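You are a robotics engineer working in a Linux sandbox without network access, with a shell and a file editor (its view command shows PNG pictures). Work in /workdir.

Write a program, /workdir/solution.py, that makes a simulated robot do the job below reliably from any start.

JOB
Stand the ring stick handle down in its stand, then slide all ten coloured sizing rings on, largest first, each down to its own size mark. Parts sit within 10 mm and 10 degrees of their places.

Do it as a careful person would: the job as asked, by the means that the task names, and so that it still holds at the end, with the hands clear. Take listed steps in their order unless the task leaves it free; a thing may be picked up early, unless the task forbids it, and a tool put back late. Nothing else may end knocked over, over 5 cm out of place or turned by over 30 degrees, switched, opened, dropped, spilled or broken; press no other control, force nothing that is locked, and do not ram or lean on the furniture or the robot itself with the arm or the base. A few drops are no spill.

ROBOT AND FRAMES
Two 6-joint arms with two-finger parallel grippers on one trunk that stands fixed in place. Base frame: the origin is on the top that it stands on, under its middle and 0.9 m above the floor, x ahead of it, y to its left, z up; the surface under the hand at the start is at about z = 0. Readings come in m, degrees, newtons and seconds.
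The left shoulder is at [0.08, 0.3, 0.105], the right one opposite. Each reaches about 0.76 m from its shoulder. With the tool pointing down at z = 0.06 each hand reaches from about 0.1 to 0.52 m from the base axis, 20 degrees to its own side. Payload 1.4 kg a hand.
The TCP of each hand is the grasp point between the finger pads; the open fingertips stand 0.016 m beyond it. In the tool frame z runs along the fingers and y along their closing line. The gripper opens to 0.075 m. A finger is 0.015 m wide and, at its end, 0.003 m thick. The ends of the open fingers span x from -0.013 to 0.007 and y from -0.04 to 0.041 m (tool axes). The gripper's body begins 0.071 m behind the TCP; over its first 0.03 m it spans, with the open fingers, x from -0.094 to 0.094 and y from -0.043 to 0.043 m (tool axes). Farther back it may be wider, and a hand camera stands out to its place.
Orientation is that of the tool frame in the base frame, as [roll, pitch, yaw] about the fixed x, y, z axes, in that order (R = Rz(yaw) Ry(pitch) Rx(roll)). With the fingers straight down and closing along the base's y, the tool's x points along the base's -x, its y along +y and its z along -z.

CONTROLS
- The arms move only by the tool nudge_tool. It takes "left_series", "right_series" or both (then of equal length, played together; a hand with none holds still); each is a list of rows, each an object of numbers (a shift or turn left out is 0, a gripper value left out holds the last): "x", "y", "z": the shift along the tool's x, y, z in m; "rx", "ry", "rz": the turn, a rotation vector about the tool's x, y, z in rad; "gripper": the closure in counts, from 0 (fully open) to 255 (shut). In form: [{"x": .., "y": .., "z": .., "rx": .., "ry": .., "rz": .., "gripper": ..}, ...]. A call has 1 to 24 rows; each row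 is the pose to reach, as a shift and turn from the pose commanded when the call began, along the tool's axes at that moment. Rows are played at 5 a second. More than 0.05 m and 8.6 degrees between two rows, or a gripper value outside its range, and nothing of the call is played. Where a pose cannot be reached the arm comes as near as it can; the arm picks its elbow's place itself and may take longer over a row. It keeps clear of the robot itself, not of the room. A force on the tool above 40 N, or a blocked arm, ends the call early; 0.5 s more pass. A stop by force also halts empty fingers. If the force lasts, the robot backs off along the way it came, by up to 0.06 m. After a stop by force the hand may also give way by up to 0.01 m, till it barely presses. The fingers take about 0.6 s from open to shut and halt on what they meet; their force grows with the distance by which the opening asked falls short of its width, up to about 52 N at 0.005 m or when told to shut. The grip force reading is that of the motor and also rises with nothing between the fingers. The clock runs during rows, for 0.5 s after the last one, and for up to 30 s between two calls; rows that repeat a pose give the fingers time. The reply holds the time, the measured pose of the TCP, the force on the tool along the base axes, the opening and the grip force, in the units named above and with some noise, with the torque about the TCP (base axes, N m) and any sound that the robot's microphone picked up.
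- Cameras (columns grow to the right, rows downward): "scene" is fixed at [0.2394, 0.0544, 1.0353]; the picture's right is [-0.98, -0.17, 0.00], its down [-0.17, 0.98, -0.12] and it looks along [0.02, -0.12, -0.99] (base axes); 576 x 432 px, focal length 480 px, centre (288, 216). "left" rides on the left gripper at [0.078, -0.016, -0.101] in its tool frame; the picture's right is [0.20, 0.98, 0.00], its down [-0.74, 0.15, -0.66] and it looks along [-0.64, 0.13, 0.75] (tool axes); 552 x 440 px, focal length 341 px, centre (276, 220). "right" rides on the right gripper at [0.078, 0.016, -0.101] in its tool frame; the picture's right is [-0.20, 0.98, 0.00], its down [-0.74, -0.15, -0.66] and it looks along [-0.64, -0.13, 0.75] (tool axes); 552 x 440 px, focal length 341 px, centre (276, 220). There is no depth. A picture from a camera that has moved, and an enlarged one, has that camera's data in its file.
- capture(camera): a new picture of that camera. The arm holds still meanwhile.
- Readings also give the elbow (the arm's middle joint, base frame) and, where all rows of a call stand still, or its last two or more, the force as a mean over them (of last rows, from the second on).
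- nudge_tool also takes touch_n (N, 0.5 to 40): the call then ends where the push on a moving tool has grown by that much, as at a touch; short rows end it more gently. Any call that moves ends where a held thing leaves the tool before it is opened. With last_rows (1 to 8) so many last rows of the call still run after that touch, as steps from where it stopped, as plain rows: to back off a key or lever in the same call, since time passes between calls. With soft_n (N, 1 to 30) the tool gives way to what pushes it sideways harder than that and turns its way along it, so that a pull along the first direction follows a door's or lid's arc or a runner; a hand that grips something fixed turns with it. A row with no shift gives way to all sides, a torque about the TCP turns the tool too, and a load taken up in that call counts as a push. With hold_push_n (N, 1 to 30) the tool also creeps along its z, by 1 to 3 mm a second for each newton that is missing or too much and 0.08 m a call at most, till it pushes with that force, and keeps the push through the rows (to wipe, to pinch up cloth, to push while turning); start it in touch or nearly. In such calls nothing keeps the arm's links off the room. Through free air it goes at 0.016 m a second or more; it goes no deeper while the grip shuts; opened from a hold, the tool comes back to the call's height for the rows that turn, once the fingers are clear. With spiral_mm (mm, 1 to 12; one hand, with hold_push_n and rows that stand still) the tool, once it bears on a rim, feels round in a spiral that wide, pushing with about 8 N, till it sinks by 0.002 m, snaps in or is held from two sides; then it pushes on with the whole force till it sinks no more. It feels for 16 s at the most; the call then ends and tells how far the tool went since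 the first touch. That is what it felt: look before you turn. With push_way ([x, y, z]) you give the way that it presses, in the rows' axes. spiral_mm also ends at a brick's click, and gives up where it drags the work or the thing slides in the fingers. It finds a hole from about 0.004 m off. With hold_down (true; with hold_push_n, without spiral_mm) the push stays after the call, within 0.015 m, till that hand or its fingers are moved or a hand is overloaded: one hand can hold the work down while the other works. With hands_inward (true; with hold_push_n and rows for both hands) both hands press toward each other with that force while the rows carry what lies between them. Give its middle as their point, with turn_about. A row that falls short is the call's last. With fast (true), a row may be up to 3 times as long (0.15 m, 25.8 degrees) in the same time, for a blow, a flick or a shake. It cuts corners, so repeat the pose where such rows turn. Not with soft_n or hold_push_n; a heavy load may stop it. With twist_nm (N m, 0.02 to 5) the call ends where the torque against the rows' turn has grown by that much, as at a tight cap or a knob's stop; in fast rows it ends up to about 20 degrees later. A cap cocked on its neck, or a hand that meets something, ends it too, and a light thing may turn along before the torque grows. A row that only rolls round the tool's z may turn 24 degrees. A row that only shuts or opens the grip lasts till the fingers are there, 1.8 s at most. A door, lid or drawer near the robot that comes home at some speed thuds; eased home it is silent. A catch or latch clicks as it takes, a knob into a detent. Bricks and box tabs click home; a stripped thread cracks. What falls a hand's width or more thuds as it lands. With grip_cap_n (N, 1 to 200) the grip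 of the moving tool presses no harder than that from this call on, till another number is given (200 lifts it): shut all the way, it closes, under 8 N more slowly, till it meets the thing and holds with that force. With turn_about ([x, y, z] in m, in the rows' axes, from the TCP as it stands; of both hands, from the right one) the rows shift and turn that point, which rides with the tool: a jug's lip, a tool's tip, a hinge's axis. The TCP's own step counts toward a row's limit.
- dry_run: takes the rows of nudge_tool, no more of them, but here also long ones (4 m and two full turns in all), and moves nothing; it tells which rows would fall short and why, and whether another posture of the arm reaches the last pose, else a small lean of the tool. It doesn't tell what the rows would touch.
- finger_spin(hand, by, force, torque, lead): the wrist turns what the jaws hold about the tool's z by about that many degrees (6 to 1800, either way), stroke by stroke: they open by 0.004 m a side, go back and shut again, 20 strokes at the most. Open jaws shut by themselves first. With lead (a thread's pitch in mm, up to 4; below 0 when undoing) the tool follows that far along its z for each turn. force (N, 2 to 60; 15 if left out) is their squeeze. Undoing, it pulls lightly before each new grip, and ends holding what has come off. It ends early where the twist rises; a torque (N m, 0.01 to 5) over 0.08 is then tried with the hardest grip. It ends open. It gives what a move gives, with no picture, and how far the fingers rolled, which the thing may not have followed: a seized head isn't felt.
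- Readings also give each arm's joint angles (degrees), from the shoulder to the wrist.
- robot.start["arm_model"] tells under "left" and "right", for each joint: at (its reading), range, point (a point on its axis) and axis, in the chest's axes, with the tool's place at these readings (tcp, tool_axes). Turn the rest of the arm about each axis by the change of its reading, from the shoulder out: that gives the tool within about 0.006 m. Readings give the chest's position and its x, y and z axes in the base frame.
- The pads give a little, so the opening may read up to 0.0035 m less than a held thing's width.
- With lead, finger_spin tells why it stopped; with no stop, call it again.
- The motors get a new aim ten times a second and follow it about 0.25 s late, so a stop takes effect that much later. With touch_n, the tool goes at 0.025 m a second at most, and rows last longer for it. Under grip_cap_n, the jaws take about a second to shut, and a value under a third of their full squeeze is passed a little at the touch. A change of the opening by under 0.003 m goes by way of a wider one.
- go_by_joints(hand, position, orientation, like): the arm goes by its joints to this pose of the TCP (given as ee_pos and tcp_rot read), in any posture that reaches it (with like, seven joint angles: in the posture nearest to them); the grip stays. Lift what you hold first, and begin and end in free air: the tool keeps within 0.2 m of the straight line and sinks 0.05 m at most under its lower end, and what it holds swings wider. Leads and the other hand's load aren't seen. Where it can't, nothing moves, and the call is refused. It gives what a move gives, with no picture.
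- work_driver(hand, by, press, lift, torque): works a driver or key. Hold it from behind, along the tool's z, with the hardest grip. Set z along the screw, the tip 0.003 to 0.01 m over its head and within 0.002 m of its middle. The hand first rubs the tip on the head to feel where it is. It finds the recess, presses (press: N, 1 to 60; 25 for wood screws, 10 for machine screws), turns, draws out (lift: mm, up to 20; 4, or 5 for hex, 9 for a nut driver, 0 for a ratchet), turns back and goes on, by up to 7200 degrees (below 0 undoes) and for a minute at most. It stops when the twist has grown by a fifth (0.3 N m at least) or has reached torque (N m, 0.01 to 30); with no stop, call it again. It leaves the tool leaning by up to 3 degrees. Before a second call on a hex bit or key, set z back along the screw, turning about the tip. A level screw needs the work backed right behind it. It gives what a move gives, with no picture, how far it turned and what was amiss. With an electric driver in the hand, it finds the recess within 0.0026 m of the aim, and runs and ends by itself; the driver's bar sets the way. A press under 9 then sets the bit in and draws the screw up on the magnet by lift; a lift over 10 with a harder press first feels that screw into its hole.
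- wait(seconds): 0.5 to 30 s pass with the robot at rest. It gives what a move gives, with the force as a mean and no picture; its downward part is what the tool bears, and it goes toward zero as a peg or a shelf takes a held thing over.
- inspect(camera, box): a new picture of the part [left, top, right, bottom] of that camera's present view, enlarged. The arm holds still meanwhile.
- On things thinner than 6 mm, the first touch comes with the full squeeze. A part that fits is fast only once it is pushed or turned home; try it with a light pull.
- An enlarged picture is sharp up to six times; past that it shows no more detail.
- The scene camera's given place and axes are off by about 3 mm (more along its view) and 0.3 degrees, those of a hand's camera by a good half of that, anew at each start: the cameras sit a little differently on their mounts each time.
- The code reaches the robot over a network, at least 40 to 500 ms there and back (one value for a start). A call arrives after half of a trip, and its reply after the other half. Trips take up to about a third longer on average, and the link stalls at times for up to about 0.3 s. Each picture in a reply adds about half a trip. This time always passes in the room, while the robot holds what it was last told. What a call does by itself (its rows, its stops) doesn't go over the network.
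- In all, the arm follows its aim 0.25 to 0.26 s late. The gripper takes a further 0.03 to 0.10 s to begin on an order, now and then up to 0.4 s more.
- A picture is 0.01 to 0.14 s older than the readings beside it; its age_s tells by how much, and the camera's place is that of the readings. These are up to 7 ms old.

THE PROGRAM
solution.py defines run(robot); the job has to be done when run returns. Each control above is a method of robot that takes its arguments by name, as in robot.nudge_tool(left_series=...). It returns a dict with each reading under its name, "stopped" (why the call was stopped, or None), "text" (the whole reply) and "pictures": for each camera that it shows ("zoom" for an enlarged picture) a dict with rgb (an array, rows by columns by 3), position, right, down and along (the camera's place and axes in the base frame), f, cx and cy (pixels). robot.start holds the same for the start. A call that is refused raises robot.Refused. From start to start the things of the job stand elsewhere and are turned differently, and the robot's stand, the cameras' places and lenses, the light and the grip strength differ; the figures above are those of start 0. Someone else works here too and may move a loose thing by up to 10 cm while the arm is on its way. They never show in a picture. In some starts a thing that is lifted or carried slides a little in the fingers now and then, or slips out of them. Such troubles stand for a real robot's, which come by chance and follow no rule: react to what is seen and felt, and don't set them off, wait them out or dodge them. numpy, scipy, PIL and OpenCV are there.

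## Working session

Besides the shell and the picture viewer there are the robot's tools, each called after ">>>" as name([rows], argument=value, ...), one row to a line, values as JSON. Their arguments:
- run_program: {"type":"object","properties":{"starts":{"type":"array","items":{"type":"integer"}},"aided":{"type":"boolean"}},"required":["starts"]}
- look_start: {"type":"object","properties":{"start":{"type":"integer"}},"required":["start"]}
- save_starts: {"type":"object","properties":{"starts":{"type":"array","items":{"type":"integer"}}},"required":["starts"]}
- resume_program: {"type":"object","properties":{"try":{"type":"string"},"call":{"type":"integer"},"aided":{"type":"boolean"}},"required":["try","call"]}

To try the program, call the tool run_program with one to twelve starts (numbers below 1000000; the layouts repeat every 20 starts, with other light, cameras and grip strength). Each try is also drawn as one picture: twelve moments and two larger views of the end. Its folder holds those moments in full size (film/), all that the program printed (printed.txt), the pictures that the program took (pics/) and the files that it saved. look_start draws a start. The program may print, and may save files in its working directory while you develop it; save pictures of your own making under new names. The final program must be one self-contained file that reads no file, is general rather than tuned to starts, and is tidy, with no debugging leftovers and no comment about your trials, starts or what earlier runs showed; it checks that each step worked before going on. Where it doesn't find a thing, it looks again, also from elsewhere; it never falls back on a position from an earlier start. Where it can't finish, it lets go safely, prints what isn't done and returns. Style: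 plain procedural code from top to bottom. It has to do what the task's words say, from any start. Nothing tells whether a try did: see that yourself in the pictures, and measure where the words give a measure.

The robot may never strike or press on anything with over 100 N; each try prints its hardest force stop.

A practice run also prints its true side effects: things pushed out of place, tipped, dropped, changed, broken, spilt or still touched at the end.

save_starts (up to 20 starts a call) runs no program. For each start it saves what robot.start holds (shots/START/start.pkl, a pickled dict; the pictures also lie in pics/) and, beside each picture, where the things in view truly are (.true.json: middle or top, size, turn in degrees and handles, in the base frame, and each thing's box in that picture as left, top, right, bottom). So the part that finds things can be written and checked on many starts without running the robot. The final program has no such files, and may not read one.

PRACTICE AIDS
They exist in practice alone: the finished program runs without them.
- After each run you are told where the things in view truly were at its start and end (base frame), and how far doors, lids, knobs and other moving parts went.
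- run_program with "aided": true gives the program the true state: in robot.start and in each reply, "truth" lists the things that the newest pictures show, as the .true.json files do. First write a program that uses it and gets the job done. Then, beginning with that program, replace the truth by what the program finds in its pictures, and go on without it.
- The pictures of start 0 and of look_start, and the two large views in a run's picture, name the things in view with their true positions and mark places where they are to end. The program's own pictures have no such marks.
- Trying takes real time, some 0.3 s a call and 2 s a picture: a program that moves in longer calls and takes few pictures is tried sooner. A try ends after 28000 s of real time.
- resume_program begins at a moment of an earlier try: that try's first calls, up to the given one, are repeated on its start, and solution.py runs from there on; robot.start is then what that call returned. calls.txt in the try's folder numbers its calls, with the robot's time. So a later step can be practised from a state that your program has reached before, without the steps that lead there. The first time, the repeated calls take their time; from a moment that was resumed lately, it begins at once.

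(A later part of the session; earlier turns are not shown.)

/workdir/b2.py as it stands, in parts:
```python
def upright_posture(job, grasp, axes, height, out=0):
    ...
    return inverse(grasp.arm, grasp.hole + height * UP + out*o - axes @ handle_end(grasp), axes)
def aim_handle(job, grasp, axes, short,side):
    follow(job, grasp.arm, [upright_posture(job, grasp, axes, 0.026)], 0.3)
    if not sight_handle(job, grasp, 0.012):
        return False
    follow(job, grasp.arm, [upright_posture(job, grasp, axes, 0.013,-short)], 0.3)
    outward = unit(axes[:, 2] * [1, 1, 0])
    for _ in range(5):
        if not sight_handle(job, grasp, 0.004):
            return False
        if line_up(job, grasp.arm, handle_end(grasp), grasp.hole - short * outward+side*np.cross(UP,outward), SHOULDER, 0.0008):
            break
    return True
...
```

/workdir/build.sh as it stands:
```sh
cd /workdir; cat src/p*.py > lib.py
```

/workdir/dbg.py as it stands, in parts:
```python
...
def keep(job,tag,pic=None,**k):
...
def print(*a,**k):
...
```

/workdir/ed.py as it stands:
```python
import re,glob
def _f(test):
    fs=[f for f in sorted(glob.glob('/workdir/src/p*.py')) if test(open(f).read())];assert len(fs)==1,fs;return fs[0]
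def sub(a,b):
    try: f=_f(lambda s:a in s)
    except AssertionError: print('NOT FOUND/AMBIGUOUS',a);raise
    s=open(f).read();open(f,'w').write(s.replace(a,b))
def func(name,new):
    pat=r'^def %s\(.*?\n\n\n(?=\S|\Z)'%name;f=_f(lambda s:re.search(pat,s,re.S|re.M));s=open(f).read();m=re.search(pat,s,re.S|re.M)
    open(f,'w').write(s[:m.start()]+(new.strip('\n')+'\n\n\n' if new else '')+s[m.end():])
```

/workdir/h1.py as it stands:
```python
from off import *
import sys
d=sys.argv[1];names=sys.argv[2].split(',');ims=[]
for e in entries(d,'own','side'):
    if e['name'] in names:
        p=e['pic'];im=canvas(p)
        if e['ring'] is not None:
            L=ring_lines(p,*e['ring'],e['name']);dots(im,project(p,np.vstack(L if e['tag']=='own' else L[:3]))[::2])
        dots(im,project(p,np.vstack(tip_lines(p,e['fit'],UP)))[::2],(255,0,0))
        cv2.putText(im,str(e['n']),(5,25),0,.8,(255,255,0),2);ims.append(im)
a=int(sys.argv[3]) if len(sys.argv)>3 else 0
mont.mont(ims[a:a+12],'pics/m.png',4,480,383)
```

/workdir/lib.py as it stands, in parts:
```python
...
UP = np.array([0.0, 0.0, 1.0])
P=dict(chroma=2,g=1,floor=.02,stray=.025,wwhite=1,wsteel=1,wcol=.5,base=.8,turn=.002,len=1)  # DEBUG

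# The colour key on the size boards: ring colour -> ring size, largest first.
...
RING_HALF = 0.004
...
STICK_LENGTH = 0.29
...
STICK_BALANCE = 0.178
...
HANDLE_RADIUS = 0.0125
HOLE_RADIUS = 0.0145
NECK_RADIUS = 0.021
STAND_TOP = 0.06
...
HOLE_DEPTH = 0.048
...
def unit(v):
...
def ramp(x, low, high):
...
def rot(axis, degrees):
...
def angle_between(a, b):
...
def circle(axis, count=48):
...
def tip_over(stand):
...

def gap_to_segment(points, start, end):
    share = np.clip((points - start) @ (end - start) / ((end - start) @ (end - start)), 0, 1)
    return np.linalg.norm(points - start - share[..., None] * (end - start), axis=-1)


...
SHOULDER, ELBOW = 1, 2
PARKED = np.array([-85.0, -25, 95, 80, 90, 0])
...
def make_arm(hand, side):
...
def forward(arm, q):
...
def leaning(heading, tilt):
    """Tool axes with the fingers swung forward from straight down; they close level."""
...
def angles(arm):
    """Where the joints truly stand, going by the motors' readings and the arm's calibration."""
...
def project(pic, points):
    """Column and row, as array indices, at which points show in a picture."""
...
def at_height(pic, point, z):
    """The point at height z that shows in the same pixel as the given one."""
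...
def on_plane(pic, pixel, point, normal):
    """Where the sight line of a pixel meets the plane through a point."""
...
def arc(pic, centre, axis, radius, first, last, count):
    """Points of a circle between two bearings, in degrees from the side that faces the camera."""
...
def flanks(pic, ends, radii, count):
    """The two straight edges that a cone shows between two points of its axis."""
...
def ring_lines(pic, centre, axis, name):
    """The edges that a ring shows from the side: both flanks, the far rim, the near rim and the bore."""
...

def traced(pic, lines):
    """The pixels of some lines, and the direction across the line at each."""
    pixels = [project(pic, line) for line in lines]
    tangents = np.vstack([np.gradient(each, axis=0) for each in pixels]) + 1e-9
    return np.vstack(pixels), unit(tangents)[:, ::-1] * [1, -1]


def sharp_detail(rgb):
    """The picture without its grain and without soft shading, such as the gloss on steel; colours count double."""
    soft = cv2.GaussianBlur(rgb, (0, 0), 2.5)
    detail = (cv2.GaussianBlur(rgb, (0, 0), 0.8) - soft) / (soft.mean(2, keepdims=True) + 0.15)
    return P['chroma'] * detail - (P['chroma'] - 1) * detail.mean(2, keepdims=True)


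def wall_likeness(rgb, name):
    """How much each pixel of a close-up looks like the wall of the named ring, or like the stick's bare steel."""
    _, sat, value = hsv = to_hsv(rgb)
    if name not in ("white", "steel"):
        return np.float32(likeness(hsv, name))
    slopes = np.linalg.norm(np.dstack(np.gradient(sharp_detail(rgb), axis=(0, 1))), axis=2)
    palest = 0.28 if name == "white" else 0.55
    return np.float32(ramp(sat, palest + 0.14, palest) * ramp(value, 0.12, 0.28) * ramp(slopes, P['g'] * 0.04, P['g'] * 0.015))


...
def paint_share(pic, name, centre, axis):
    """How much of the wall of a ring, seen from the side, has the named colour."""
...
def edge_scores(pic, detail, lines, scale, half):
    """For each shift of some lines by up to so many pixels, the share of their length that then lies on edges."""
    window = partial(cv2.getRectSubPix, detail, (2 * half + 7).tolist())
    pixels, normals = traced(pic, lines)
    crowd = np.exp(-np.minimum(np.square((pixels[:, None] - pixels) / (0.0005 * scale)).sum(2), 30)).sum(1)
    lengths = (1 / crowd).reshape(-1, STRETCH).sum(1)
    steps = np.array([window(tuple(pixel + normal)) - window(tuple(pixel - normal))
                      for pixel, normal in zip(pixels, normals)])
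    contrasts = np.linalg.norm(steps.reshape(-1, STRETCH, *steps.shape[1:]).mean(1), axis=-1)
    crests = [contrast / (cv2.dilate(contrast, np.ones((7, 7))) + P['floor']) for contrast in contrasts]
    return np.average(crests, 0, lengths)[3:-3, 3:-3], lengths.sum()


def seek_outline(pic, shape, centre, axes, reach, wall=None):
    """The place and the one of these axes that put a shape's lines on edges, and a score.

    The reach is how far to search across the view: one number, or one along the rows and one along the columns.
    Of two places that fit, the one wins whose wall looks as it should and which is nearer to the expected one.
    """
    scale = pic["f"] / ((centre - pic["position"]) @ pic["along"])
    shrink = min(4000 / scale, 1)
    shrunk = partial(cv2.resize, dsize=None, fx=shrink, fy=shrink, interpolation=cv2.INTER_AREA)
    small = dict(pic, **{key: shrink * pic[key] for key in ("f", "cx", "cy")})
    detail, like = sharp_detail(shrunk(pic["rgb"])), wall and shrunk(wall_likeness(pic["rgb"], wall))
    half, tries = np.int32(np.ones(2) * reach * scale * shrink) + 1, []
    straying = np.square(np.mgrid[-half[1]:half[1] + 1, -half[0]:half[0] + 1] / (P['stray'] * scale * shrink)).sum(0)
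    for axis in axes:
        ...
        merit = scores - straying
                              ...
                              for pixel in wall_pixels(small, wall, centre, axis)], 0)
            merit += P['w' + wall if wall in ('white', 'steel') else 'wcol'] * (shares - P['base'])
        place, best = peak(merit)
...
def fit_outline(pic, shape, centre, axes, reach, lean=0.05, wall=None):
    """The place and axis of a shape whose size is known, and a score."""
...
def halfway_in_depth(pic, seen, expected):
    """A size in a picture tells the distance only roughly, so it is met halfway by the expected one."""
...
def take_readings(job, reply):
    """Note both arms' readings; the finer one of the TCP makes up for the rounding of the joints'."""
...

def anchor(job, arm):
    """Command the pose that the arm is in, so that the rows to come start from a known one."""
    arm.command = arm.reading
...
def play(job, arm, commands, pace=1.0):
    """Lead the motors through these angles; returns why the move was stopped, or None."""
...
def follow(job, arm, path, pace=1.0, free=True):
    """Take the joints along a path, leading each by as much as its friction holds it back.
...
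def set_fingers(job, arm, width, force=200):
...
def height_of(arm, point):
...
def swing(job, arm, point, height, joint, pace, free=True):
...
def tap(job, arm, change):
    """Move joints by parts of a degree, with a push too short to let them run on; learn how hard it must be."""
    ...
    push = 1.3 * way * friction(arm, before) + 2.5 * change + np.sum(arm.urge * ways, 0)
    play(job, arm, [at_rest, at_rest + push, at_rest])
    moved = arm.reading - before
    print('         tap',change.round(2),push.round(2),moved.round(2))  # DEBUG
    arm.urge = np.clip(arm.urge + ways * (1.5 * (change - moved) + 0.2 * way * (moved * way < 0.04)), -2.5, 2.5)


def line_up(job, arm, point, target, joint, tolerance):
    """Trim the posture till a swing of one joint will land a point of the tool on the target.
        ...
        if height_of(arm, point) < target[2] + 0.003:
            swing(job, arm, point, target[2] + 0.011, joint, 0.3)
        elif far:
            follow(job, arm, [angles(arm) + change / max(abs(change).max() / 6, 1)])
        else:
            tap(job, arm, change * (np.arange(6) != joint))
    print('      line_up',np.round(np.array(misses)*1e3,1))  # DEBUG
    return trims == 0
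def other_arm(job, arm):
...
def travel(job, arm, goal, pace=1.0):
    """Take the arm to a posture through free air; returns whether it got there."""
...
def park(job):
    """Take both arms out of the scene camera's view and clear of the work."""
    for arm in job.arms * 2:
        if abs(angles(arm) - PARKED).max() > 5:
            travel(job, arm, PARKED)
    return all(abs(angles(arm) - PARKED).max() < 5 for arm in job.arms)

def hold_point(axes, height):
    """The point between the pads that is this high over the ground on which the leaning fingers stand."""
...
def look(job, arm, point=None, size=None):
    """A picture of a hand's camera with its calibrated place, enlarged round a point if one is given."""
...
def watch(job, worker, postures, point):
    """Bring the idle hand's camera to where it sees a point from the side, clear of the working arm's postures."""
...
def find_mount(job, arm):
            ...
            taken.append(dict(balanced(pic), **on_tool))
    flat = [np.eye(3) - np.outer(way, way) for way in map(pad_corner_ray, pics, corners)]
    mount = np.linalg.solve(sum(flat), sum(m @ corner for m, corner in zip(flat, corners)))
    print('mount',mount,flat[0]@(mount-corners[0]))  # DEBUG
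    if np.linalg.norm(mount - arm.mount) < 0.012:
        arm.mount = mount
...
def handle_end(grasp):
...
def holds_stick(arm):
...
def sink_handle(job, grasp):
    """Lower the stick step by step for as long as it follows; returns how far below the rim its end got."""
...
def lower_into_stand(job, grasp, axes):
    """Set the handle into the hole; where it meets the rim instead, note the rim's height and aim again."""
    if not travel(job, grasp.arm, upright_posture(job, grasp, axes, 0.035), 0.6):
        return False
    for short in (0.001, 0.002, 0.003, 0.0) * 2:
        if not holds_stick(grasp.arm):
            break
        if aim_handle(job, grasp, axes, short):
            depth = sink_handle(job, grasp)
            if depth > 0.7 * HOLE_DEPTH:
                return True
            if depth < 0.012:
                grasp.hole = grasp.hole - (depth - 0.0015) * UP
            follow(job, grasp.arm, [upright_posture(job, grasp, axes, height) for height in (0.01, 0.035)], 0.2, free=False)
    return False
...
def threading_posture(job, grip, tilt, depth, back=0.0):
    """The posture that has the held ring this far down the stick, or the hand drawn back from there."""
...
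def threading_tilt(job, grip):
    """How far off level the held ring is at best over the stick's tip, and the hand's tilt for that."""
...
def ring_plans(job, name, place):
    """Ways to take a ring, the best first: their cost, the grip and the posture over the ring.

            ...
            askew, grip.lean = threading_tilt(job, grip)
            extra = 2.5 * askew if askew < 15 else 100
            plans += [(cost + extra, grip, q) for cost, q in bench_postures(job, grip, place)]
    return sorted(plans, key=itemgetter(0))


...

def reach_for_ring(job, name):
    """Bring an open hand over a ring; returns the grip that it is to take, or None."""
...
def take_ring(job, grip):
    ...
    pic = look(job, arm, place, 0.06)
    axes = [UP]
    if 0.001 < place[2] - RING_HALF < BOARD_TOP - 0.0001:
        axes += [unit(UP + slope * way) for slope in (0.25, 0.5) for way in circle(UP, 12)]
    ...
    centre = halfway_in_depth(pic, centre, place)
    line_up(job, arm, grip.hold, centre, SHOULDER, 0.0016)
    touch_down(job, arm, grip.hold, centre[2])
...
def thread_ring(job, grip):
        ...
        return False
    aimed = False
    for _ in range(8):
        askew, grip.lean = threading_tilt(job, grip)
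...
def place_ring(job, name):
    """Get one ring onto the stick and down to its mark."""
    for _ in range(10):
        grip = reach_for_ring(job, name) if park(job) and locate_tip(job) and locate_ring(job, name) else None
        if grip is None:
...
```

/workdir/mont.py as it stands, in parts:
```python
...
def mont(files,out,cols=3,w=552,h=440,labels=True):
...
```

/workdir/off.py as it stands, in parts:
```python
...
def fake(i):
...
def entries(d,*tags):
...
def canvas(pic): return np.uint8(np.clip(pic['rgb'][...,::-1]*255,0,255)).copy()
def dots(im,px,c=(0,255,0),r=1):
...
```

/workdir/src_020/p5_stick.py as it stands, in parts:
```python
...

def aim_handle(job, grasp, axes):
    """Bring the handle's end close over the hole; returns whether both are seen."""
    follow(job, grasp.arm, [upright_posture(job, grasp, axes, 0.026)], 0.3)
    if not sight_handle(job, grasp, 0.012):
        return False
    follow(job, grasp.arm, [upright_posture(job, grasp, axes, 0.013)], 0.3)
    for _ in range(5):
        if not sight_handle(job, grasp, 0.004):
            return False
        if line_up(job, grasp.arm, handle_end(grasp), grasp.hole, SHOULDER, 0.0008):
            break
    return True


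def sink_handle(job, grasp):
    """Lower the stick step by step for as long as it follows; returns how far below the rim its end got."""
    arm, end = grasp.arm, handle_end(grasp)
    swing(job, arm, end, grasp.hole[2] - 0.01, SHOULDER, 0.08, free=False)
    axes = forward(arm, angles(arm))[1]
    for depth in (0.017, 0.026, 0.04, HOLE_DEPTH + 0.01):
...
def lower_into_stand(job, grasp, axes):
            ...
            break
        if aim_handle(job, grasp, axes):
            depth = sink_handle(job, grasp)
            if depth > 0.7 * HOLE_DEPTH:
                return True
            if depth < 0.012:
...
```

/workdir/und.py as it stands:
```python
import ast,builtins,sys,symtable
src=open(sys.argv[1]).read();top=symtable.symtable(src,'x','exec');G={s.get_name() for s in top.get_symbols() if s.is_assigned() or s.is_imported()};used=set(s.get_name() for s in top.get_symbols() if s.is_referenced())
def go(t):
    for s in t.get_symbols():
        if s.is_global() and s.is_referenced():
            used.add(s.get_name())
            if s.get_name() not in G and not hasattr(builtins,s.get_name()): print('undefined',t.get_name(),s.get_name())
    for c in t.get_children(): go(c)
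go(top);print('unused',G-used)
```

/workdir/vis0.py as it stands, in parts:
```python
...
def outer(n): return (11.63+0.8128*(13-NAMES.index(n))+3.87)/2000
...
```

```bash
cd /workdir && cp -r src src_028 && python3 - <<'E'
from ed import *
sub('''def traced(pic, lines):''','''def handle_side_lines(pic, end, axis):
    """The edges that the handle shows from the side: both flanks and the near side of its end."""
    places = end - np.array([[0.002], [0.025]]) * axis
    return [*flanks(pic, places, (HANDLE_RADIUS, HANDLE_RADIUS), 64), arc(pic, end, axis, HANDLE_RADIUS - 0.001, -80, 80, 48)]


def neck_lines(pic, hole, axis):
    """The edges that the stand's neck shows from the side and a little above: flanks, far rim and hole."""
    places = hole - np.array([[0.002], [0.02]]) * axis
    return [*flanks(pic, places, (NECK_RADIUS, NECK_RADIUS), 48), arc(pic, hole, axis, NECK_RADIUS - 0.001, 95, 265, 64),
            arc(pic, hole, axis, HOLE_RADIUS, -100, 100, 48)]


def traced(pic, lines):''')
sub('''def gap_to_segment(''','''def meeting(points, ways, weights):
    """The place that is nearest to some lines, each given by a point and a direction."""
    flat = [weight * (np.eye(3) - np.outer(unit(way), unit(way))) for way, weight in zip(ways, weights)]
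    return np.linalg.solve(sum(flat), sum(m @ point for m, point in zip(flat, points)))


def gap_to_segment(''')
sub('''    flat = [np.eye(3) - np.outer(way, way) for way in map(pad_corner_ray, pics, corners)]
    mount = np.linalg.solve(sum(flat), sum(m @ corner for m, corner in zip(flat, corners)))
    print('mount',mount,flat[0]@(mount-corners[0]))  # DEBUG
''','''    mount = meeting(corners, map(pad_corner_ray, pics, corners), (1, 1))
''')
E
sh build.sh; cat > s1.py <<'E'
from off import *
import sys
ims=[]
for s,e in zip(entries(sys.argv[1],'side'),entries(sys.argv[1],'own')):
    p=e['pic'];q=s['pic'];arm=max(e['arms'],key=lambda a:a.weight)
    end,way,s1=fit_outline(p,partial(handle_lines,side=arm.side),e['end'],[e['way']],.004,.02)
    hole,_,s2=fit_outline(dict(p,rgb=3*p['rgb']),partial(mouth_lines,side=arm.side),e['hole'],[UP],.004,.01);hole=at_height(p,hole,.06)
    h2,_,s3=fit_outline(q,neck_lines,e['stand'],[UP],.012,.01)
    e2,w2,s4=fit_outline(q,handle_side_lines,end+h2-hole,[way],.01,.03)
    print((h2-e['stand'])*1e3,(e2-h2)*1e3,w2,round(s3,2),round(s4,2),end=' ')
    h3=on_plane(q,project(q,h2),e['stand'],q['along'])
    print(meeting([end-hole,e2-h3],[end-p['position'],e2-q['position']],(1,1))*1e3,meeting([end-hole,e2-h3],[end-p['position'],e2-q['position']],(1,100))*1e3,e['truth']['ring stick']['foot_top_z'])
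    im=canvas(dict(q,rgb=q['rgb']**.7));dots(im,project(q,np.vstack(handle_side_lines(q,e2,w2)))[::4]);dots(im,project(q,np.vstack(neck_lines(q,h2,UP)))[::4],(0,0,255));ims.append(im)
mont.mont([ims[i] for i in (0,3)],'pics/m.png',2,828,660)
E
python3 s1.py runs/025_start51
```

```text
[-0.546  1.144  1.651] [ 5.013  5.534 21.193] [ 0.028  0.05  -0.998] 0.81 0.52 [ 2.024  1.869 21.246] [ 1.821  2.055 21.191] [0.08, 0.371]
[-0.894  1.401  1.541] [-1.1   -1.99  15.078] [ 0.009 -0.026 -1.   ] 0.8 0.62 [ 2.099  1.466 14.894] [ 2.092  1.473 14.892] [0.074, 0.365]
[-0.72   1.416  1.711] [-0.943 -1.659  9.925] [ 0.013 -0.01  -1.   ] 0.81 0.66 [1.684 1.361 9.69 ] [1.767 1.285 9.711] [0.069, 0.36]
[-0.768  1.197  1.625] [-1.471 -2.085  0.797] [-0.078 -0.085 -0.993] 0.8 0.72 [1.166 0.369 0.584] [0.965 0.549 0.535] [0.064, 0.356]
[-0.763  1.064  1.831] [-1.899 -2.459  0.701] [-0.078 -0.086 -0.993] 0.79 0.74 [0.999 0.544 0.412] [0.93  0.606 0.396] [0.062, 0.353]
[-0.524  1.285  1.793] [-1.155 -3.604 -0.322] [-0.01  -0.029 -1.   ] 0.77 0.78 [ 1.224 -0.822 -0.625] [ 1.332 -0.919 -0.599] [0.06, 0.351]
[-0.617  1.219  1.832] [ 1.007 -5.708  0.045] [ 0.032 -0.033 -0.999] 0.78 0.64 [ 2.157 -3.923 -0.187] [ 2.43  -4.174 -0.114] [0.059, 0.351]
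```

View /workdir/pics/m.png

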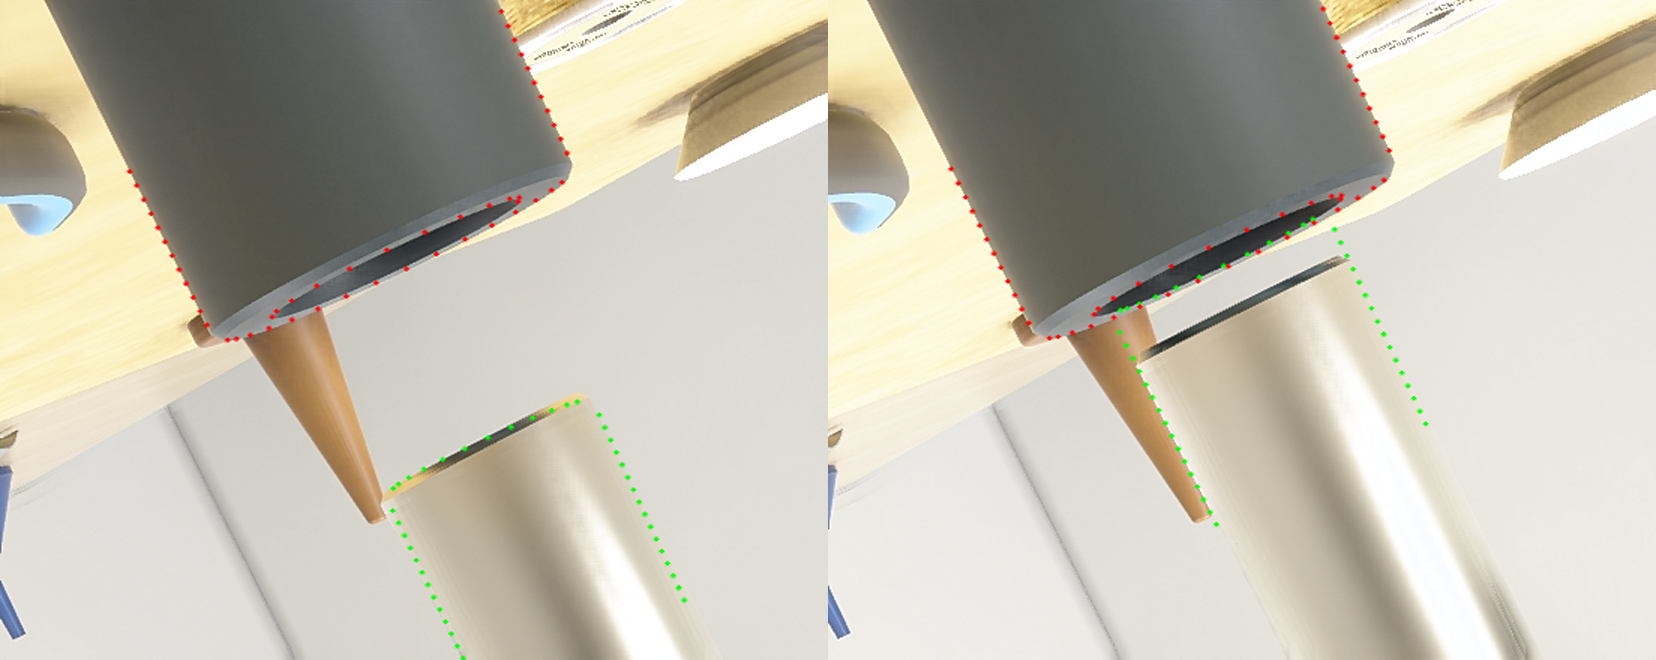

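```bash
cd /workdir && python3 - <<'E'
from ed import *
func('sight_handle','''
def gap_from_the_side(job, arm, gap, sight, way, reach):
    """Better the gap from the hole to the handle's end, which is unsure along a sight line, with the idle hand's camera."""
    pic = look(job, other_arm(job, arm), job.stand + gap / 2, 0.08)
    hole, _, hole_score = fit_outline(pic, neck_lines, job.stand, [UP], 0.012, 0.01)
    hole = halfway_in_depth(pic, hole, job.stand)
    end, _, end_score = fit_outline(pic, handle_side_lines, hole + gap, [way], reach, 0.01)
    met = meeting([gap, end - hole], [sight, end - pic["position"]])
    keep(job,'neck',pic,end=hole+gap,way=way,fit=(end,way,hole));print('   neck',np.round([hole_score,end_score],2),(gap*1e3).round(1),(met*1e3).round(1),(np.linalg.norm(np.cross(met - gap, unit(sight)))*1e3).round(2),TRUTH.get('ring stick',{}).get('foot_top_z'))  # DEBUG
    agrees = np.linalg.norm(np.cross(met - gap, unit(sight))) < 0.0008
    return met if agrees and min(hole_score, end_score) > 0.42 else gap


def sight_handle(job, grasp, reach):
    """Look for where the held stick lies in the hand and where the stand's hole is; returns whether both are seen."""
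    arm = grasp.arm
    tcp, axes = forward(arm, angles(arm))
    expected, way = tcp + axes @ handle_end(grasp), axes @ grasp.way
    pic = look(job, arm, expected, 0.09)
    leans = [axes @ rot("y", pitch) @ grasp.way for pitch in np.linspace(-500, 500, 7) * reach]
    fits = [fit_outline(pic, partial(handle_lines, side=arm.side), expected + slid * way, leans, reach, 0.02)
            for slid in np.linspace(-1, 2, 4) * reach]
    e0,w0=expected,way  # DEBUG
    end, way, end_score = max(fits, key=itemgetter(2))
    bright = dict(pic, rgb=3 * pic["rgb"])
    hole, _, hole_score = fit_outline(bright, partial(mouth_lines, side=arm.side), grasp.hole, [UP], reach, 0.01)
    keep(job,'handle',pic,end=e0,way=w0,hole=grasp.hole,fit=(end,way,hole));print('   handle',job.robot.n,np.round([end_score,hole_score],2),((end-e0)*1e3).round(1),angle_between(way,w0).round(1),((at_height(pic,hole,grasp.hole[2])-job.stand)*1e3).round(1),TRUTH.get('ring stick',{}).get('foot_top_z'),end[2].round(3))  # DEBUG
    if end_score < 0.45:
        return False
    end = at_height(pic, end, np.clip(expected[2], end[2] - 0.005, end[2] + 0.005))
    if hole_score > 0.42:
        grasp.hole = at_height(pic, hole, STAND_TOP)
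        end = grasp.hole + gap_from_the_side(job, arm, end - grasp.hole, end - pic["position"], way, 0.6 * reach)
    grasp.way = way @ axes
    grasp.hold = (end - tcp) @ axes - (STICK_LENGTH - STICK_BALANCE) * grasp.way
    return hole_score > 0.42
''')
func('aim_handle','''
def aim_handle(job, grasp, axes):
    """Bring the handle's end close over the hole, as the joints creep on a long way; returns whether both are seen."""
    arm = grasp.arm
    follow(job, arm, [upright_posture(job, grasp, axes, 0.026)], 0.3)
    watch(job, arm, [arm.reading, upright_posture(job, grasp, axes, -HOLE_DEPTH)], job.stand)
    if not (holds_stick(arm) and sight_handle(job, grasp, 0.012)):
        return False
    follow(job, arm, [upright_posture(job, grasp, axes, 0.012)], 0.3)
    for tolerance in (0.001, 0.0004, 0.0004, 0.0005, 0.0006, 0.0007):
        if not (holds_stick(arm) and sight_handle(job, grasp, 0.004)):
            return False
        lined_up = line_up(job, arm, handle_end(grasp), grasp.hole, SHOULDER, tolerance)
        if height_of(arm, handle_end(grasp)) > STAND_TOP + 0.008:
            swing(job, arm, handle_end(grasp), STAND_TOP + 0.004, SHOULDER, 0.1, free=False)
        elif lined_up:
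            break
    return True
''')
sub('''    """Set the handle into the hole; where it meets the rim instead, note the rim's height and aim again."""''','''    """Set the handle into the hole; where it meets the rim instead, lift it and aim again."""''')
sub('''    for short in (0.001, 0.002, 0.003, 0.0) * 2:''','''    for _ in range(8):''')
sub('''        if aim_handle(job, grasp, axes, short):
            depth = sink_handle(job, grasp)
            if depth > 0.7 * HOLE_DEPTH:
                return True
            if depth < 0.012:
                grasp.hole = grasp.hole - (depth - 0.0015) * UP
''','''        if aim_handle(job, grasp, axes):
            if sink_handle(job, grasp) > 0.7 * HOLE_DEPTH:
                return True
''')
sub('''def meeting(points, ways, weights):''','''def meeting(points, ways):''')
sub('''[weight * (np.eye(3) - np.outer(unit(way), unit(way))) for way, weight in zip(ways, weights)]''','''[np.eye(3) - np.outer(unit(way), unit(way)) for way in ways]''')
sub('''map(pad_corner_ray, pics, corners), (1, 1))''','''map(pad_corner_ray, pics, corners))''')
# inline tuning
sub('''P=dict(chroma=2,g=1,floor=.02,stray=.025,wwhite=1,wsteel=1,wcol=.5,base=.8,turn=.002,len=1)  # DEBUG
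''','')
sub("P['chroma'] * detail - (P['chroma'] - 1) * detail.mean","2 * detail - detail.mean")
sub("P['g'] * 0.04, P['g'] * 0.015","0.04, 0.015")
sub("P['floor']","0.02");sub("P['stray']","0.025")
sub("P['w' + wall if wall in ('white', 'steel') else 'wcol'] * (shares - P['base'])",'(1.0 if wall in ("white", "steel") else 0.5) * (shares - 0.8)')
E
grep -n "P\[" src/*.py reg.py h1.py; grep -n "cmd\|ring" runs/024_start48/out.txt | head -5 | cut -c1-200;  grep -n "cmd" runs/023_start48/out.txt | head -20 | cut -c1-220
```

```text
3:   play 507 7 cmd [ 0.    0.   -2.13 -0.    0.    0.  ] moved [ 0.08  0.08 -1.05  0.11 -0.03  0.01] ring [-3.2 -2.5 17.7] [-7. -1. 14.]/1 0.0178 trim [-0. -0.]
6:   play 511 7 cmd [-1.33  2.3  -2.2  -0.07  0.02 -0.  ] moved [-0.65  0.66 -0.97  0.24  0.12  0.09] ring [-1.7  0.  14. ] [-1.  2. 14.]/1 0.0178 trim [-0.08 -0.  ]
7:   play 513 3 cmd [-0.03  0.05 -0.09 -2.93  1.79  0.  ] moved [-0.02 -0.17  0.2  -0.53  0.21 -0.  ] ring [-0.2 -0.3 15.4] [ 0.  1. 15.]/1 0.0178 trim [-0.17 -0.  ]
9:   play 515 3 cmd [-0.03  0.05 -0.09 -2.55  1.38  0.  ] moved [-0.1  -0.07  0.23 -0.39 -0.    0.  ] ring [ 1.1 -0.5 15.7] [ 1.  0. 16.]/1 0.0178 trim [-0.17 -0.  ]
11:   play 517 3 cmd [-0.03  0.05 -0.09 -1.86 -1.33  0.  ] moved [-0.11  0.11 -0.23  0.13 -0.09 -0.  ] ring [ 1.5 -0.1 15.8] [ 1.  0. 16.]/1 0.0178 trim [-0.17 -0.  ]
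5:   play 508 7 cmd [-0.9   2.21 -2.81  0.41 -0.27  0.06] moved [-0.29  0.42 -0.41 -0.24 -0.    0.  ] ring [-3.  -1.3  9.1] [-3.  0.  9.]/0 0.0181 trim [-0.7 -0.7]
6:   play 510 6 cmd [-0.72  1.81 -2.08  0.45 -0.28  0.06] moved [-0.09 -0.18  0.41 -0.21 -0.    0.1 ] ring [-2.7 -0.8  8.7] [-3.  0.  9.]/0 0.0181 trim [-0.7 -0.7]
7:   play 512 6 cmd [-0.65  1.83 -2.11  0.45 -0.29  0.06] moved [-0.04  0.11  0.06  0.04  0.02 -0.  ] ring [-2.3 -0.6  7.4] [-3.  0.  7.]/0 0.0181 trim [-0.7 -0.7]
8:   play 514 3 cmd [ 0.02  0.13 -0.7  -1.94  2.11 -1.25] moved [ 0.11 -0.22  0.93 -0.94  0.4  -0.1 ] ring [ 0.1 -1.1  6.1] [ 0. -1.  6.]/0 0.0181 trim [-0.7 -0.7]
10:   play 516 7 cmd [ 0.01  0.13 -3.11  0.47 -0.3   0.06] moved [ 0.06  0.02 -0.31 -0.03 -0.03  0.11] ring [ 0.3 -1.6  7.8] [ 0. -1.  7.]/0 0.0181 trim [-0.7 -0.7]
11:   play 518 3 cmd [ 0.02  0.13 -0.7   2.19  1.33  0.06] moved [ 0.06  0.06 -0.04  0.08  0.12 -0.  ] ring [ 0.3 -1.4  7.3] [ 0. -1.  7.]/0 0.0181 trim [-0.7 -0.7]
13:   play 520 3 cmd [ 0.02  0.13 -0.7   2.37  1.41  0.06] moved [ 0.   -0.1   0.45 -0.04  0.1  -0.1 ] ring [ 0.2 -0.7  5.6] [0. 0. 6.]/1 0.0181 trim [-0.7 -0.7]
15:   play 522 7 cmd [-0.08  0.13 -3.18  0.47 -0.3   0.06] moved [-0.05  0.06 -0.4  -0.05 -0.08  0.09] ring [ 0.5 -1.5  7.6] [0. 0. 7.]/1 0.0181 trim [-0.7 -0.7]
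16:   play 524 3 cmd [ 0.02  0.13 -0.7   2.26  1.2   0.06] moved [-0.04  0.02 -0.01  0.07  0.08  0.01] ring [ 0.5 -1.2  7.3] [0. 0. 7.]/1 0.0181 trim [-0.7 -0.7]
18:   play 526 3 cmd [ 0.02  0.13 -0.7   2.42  1.21  0.06] moved [ 0.02 -0.26  0.74 -0.21 -0.01  0.  ] ring [ 0.  -0.7  5.5] [0. 0. 4.]/1 0.0181 trim [-0.7 -0.7]
22:   play 529 7 cmd [-0.01  0.13 -3.2   0.47 -0.3   0.06] moved [-0.04  0.29 -1.23  0.26  0.02 -0.1 ] ring [ 0.8 -1.3  9.7] [  20.  -74. -298.]/0 0.0006 trim [-0.7 -0.7]
23:   play 531 3 cmd [ 0.02  0.13 -0.7   2.14  0.96  0.06] moved [-0.05  0.17 -0.38  0.75 -0.08  0.09] ring [-0.9 -0.2  8.7] [  20.  -74. -298.]/0 0.0006 trim [-0.7 -0.7]
```

```bash
cd /workdir && sh build.sh && cat > s2.py <<'E'
from off import *
for i in range(20):
    job=fake(i);job.tip=tip_over(job.stand);o=[]
    for arm in job.arms:
        axes=leaning(0,45);g=SimpleNamespace(arm=arm,name='red',tilt=45,hold=hold_point(axes,RING_HALF),axis=axes[2])
        a,t=threading_tilt(job,g);q=threading_posture(job,g,t,-.015)
        o.append((round(a),t,None if q is None else q.round()[1:4]))
    print(i,job.stand[:2],*o)
E
python3 s2.py | sed 's/array//g'
```

```text
0 [0.35  0.085] (0, 45, ([ 0., 64., 71.])) (6, 51, ([24., 39., 67.]))
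1 [0.337 0.033] (0, 45, ([ 6., 58., 71.])) (0, 45, ([19., 41., 75.]))
2 [0.354 0.066] (0, 45, ([ 4., 60., 71.])) (4, 49, ([23., 37., 70.]))
3 [0.296 0.023] (0, 45, ([ 1., 63., 71.])) (0, 45, ([ 9., 54., 72.]))
4 [0.341 0.127] (0, 45, ([-6., 70., 71.])) (10, 55, ([26., 39., 60.]))
5 [ 0.372 -0.141] (14, 59, ([28., 39., 54.])) (0, 45, ([-2., 66., 71.]))
6 [0.581 0.204] (12, 57, ([29., 36., 58.])) (90, 65, None)
7 [0.347 0.084] (0, 45, ([-0., 64., 71.])) (6, 51, ([23., 40., 66.]))
8 [0.309 0.027] (0, 45, ([ 2., 62., 71.])) (0, 45, ([12., 50., 73.]))
9 [ 0.364 -0.022] (2, 47, ([18., 43., 71.])) (0, 45, ([13., 50., 73.]))
10 [ 0.395 -0.109] (12, 57, ([28., 37., 58.])) (0, 45, ([ 6., 58., 71.]))
11 [0.385 0.271] (0, 45, ([-7., 70., 71.])) (90, 65, None)
12 [ 0.346 -0.037] (0, 45, ([22., 36., 77.])) (0, 45, ([ 7., 57., 71.]))
13 [0.338 0.146] (0, 45, ([-9., 72., 72.])) (12, 57, ([27., 39., 57.]))
14 [0.474 0.045] (6, 51, ([25., 36., 68.])) (14, 59, ([28., 39., 54.]))
15 [0.369 0.139] (0, 45, ([-2., 66., 71.])) (14, 59, ([27., 41., 53.]))
16 [0.442 0.045] (4, 49, ([20., 43., 68.])) (10, 55, ([27., 37., 61.]))
17 [0.423 0.156] (0, 45, ([ 7., 56., 71.])) (90, 65, ([33., 37., 45.]))
18 [ 0.284 -0.091] (2, 47, ([21., 39., 73.])) (0, 45, ([-11.,  74.,  72.]))
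19 [0.354 0.128] (0, 45, ([-4., 68., 71.])) (12, 57, ([25., 43., 56.]))
```

```bash
cd /workdir && python3 - <<'E'
from ed import *
func('anchor','''
def anchor(job, arm, command):
    """Command joint angles outright: rows only tell steps, whose small errors add up."""
    arm.command = command
    tcp, axes = forward(make_arm(arm.hand, arm.side), command)
    with warnings.catch_warnings():
        warnings.simplefilter("ignore")
        orientation = Rotation.from_matrix(axes).as_euler("xyz", degrees=True)
    before=arm.reading  # DEBUG
    try:
        take_readings(job, job.robot.go_by_joints(hand=arm.hand, position=tcp.tolist(), orientation=orientation.tolist(),
                                                  like=np.insert(command, 2, 0).tolist()))
    except job.robot.Refused as refusal:
        print(f"The {arm.hand} arm goes on from its last command: {refusal}")
    print('   anchor',(arm.reading-before).round(2),arm.trim.mean(0).round(2))  # DEBUG
''')
sub('''        anchor(job, arm)
        return reply''','''        anchor(job, arm, arm.reading)
        return reply''')
sub('''        anchor(job, arm)
    park(job)''','''        anchor(job, arm, arm.reading)
    park(job)''')
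sub('''    aimed = False
    for _ in range(8):''','''    anchor(job, arm, arm.command)
    aimed = False
    for _ in range(8):''')
sub('''        return False
    for _ in range(8):
        if not holds_stick(grasp.arm):''','''        return False
    anchor(job, grasp.arm, grasp.arm.command)
    for _ in range(8):
        if not holds_stick(grasp.arm):''')
sub('''        if abs(angles(arm) - PARKED).max() > 5:
            travel(job, arm, PARKED)
''','''        if abs(angles(arm) - PARKED).max() > 5 and travel(job, arm, PARKED):
            anchor(job, arm, arm.command)
''')
# line_up ends on a stop
sub('''    play(job, arm, [at_rest, at_rest + push, at_rest])
''','''    if play(job, arm, [at_rest, at_rest + push, at_rest]):
        return False
''')
sub('''(moved * way < 0.04)), -2.5, 2.5)
''','''(moved * way < 0.04)), -2.5, 2.5)
    return True
''')
sub('''            swing(job, arm, point, target[2] + 0.011, joint, 0.3)
        elif far:
            follow(job, arm, [angles(arm) + change / max(abs(change).max() / 6, 1)])
        else:
            tap(job, arm, change * (np.arange(6) != joint))
''','''            moved = swing(job, arm, point, target[2] + 0.008, joint, 0.3)
        elif far:
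            moved = follow(job, arm, [angles(arm) + change / max(abs(change).max() / 6, 1)])
        else:
            moved = tap(job, arm, change * (np.arange(6) != joint))
        if not moved:
            return False
''')
func('reach_for_ring','''
def reach_for_ring(job, name, tried):
    """Bring an open hand over a ring, if possible in a way not tried yet; returns the grip that it is to take, or None."""
    plans = [(cost + 40 * sum(abs(q - other).max() < 15 for other in tried), grip, q)
             for cost, grip, q in ring_plans(job, name, job.rings[name])]
    for cost, grip, q in sorted(plans, key=itemgetter(0))[:20]:
        print('==',name,job.robot.n,grip.arm.hand,grip.tilt,round(cost),q.round(),threading_tilt(job,grip)[1])  # DEBUG
        set_fingers(job, grip.arm, grip.opening)
        if travel(job, grip.arm, q):
            tried.append(q)
            return grip
    return None


def sight_lying_ring(pic, name, place):
    """Middle and axis of a ring that lies near a place, flat or leaning on something, or None where it is gone."""
    for axes in ([UP], [unit(UP + slope * way) for slope in (0.25, 0.5) for way in circle(UP, 12)] + [UP]):
        centre, axis, score = fit_outline(pic, partial(ring_lines, name=name), place, axes, 0.01, wall=name)
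        if score > 0.66:
            break
    print('   hover',0,round(score,2),((centre-place)*1e3).round(1),angle_between(axis,UP).round(),'paint',paint_share(pic,name,centre,axis).round(2))  # DEBUG
    if score < 0.52 or paint_share(pic, name, centre, axis) < 0.12:
        return None
    return halfway_in_depth(pic, centre, place), axis
''')
s=open('src/p6_rings.py').read()
a=s.index('    axes = [UP]\n    if 0.001 <');b=s.index('    line_up(job, arm, grip.hold, centre')
s=s[:a]+'''    keep(job,'hover',pic,name=name,ring=place,hand=arm.hand)  # DEBUG
    seen = sight_lying_ring(pic, name, place)
    if seen is None:
        return False
    centre, axis = seen
'''+s[b:]
open('src/p6_rings.py','w').write(s)
sub('''    for _ in range(10):
        grip = reach_for_ring(job, name) if''','''    tried = []
    for _ in range(10):
        grip = reach_for_ring(job, name, tried) if''')
sub('''"""Ways to take a ring, the best first: their''','''"""Ways to take a ring: their''')
sub('''    return sorted(plans, key=itemgetter(0))
''','''    return plans
''')
sub('''            extra = 2.5 * askew if askew < 15 else 100
''','''            stretch = ramp(np.linalg.norm((job.tip - arm.root)[:2]), 0.38, 0.45)
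            extra = 2.5 * askew + 10 * stretch if askew < 15 else 100
''')
E
sh build.sh; cat lib.py dbg.py > solution.py; python3 und.py solution.py; cat > s3.py <<'E'
from off import *
import sys,io,contextlib
for d in sorted(sum([glob.glob(a) for a in sys.argv[1:]],[])):
    o=[]
    for e in entries(d,'hover'):
        f=io.StringIO()
        with contextlib.redirect_stdout(f): r=sight_lying_ring(e['pic'],e['name'],e['ring'])
        t=e['truth'].get(e['name']+' sizing ring',{}).get('tilt');a=r and round(angle_between(r[1],UP))
        o.append('.' if r and a<7 and not t else '%s:%s/%s(%s)'%(e['name'],a,t,f.getvalue().split()[2]))
    print(d,*o)
E
OMP_NUM_THREADS=1 python3 s3.py 'runs/022*' 'runs/02[01]*' 'runs/01[89]*'
```

```text
unused {'GRIP2'}
runs/018_start26 . . . . . . . . . .
runs/018_start3 . . . . . . . . . .
runs/019_start22 . . . . . . . . yellow:26/35(0.6) . .
runs/019_start3 . . . . . . . . . .
runs/019_start34 . . green:25/24(0.69) . . . . . . purple:None/1(0.46) purple:24/1(0.76) purple:None/1(0.52) purple:16/1(0.55) purple:None/1(0.51) purple:None/1(0.36) purple:None/1(0.36) purple:13/1(0.54) purple:27/1(0.55)
runs/019_start7 . . . . . . . . . . .
runs/020_start42 . . . . . . . . . yellow:24/35(0.62) . .
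runs/020_start54 . . green:25/24(0.63) . . . . .Traceback (most recent call last):
  File "/workdir/s3.py", line 5, in <module>
    for e in entries(d,'hover'):
             ~~~~~~~^^^^^^^^^^^
  File "/workdir/off.py", line 20, in entries
    for e in pickle.load(open(d+'/log.pkl','rb')):
                         ~~~~^^^^^^^^^^^^^^^^^^^
FileNotFoundError: [Errno 2] No such file or directory: 'runs/021_start54/log.pkl'
```

```bash
cd /workdir && OMP_NUM_THREADS=1 python3 s3.py 'runs/022*'; cat > s4.py <<'E'
from off import *
import sys
ims=[]
for e in entries(sys.argv[1],'hover'):
    if e['name'] not in sys.argv[2]: continue
    p=e['pic'];r=sight_lying_ring(p,e['name'],e['ring']);im=canvas(p)
    if r: dots(im,project(p,np.vstack(ring_lines(p,*r,e['name'])))[::3])
    ims.append(im)
mont.mont(ims[:8],'pics/m.png',4,414,330)
E
python3 s4.py runs/019_start34 purple
```

```text
runs/022_start48 . . . . . . . . . . .
runs/022_start49 . . . . . . . . . .
runs/022_start50 . . . . . . . . . .
runs/022_start51 . . . . . . . . . .
runs/022_start52 . . . . . . . . . .
runs/022_start53 . . . . . . . purple:19/20(0.69) purple:19/20(0.69) purple:18/20(0.68) purple:15/20(0.6) purple:16/20(0.61) purple:18/20(0.67) purple:19/20(0.73) purple:14/20(0.54) purple:16/20(0.61) purple:18/20(0.67)
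   hover 0 0.77 [ 3.1  0.4 -1.9] 2.0 paint 0.74
   hover 0 0.46 [ 2.4 -4.8 -1.7] 21.0 paint 0.6
   hover 0 0.76 [ 4.3  4.8 -3.6] 24.0 paint 0.62
   hover 0 0.52 [0.5 5.4 1.7] 15.0 paint 0.54
   hover 0 0.55 [3.1 0.1 0.3] 16.0 paint 0.58
   hover 0 0.51 [ 3.2 -0.9 -0.4] 16.0 paint 0.58
   hover 0 0.36 [ 7.9  7.8 -5.2] 23.0 paint 0.58
   hover 0 0.36 [-3.6  6.8 -1.1] 25.0 paint 0.5
   hover 0 0.54 [-0.2  0.4  0.2] 13.0 paint 0.46
   hover 0 0.55 [-2.9  6.6 -1.6] 27.0 paint 0.62
```

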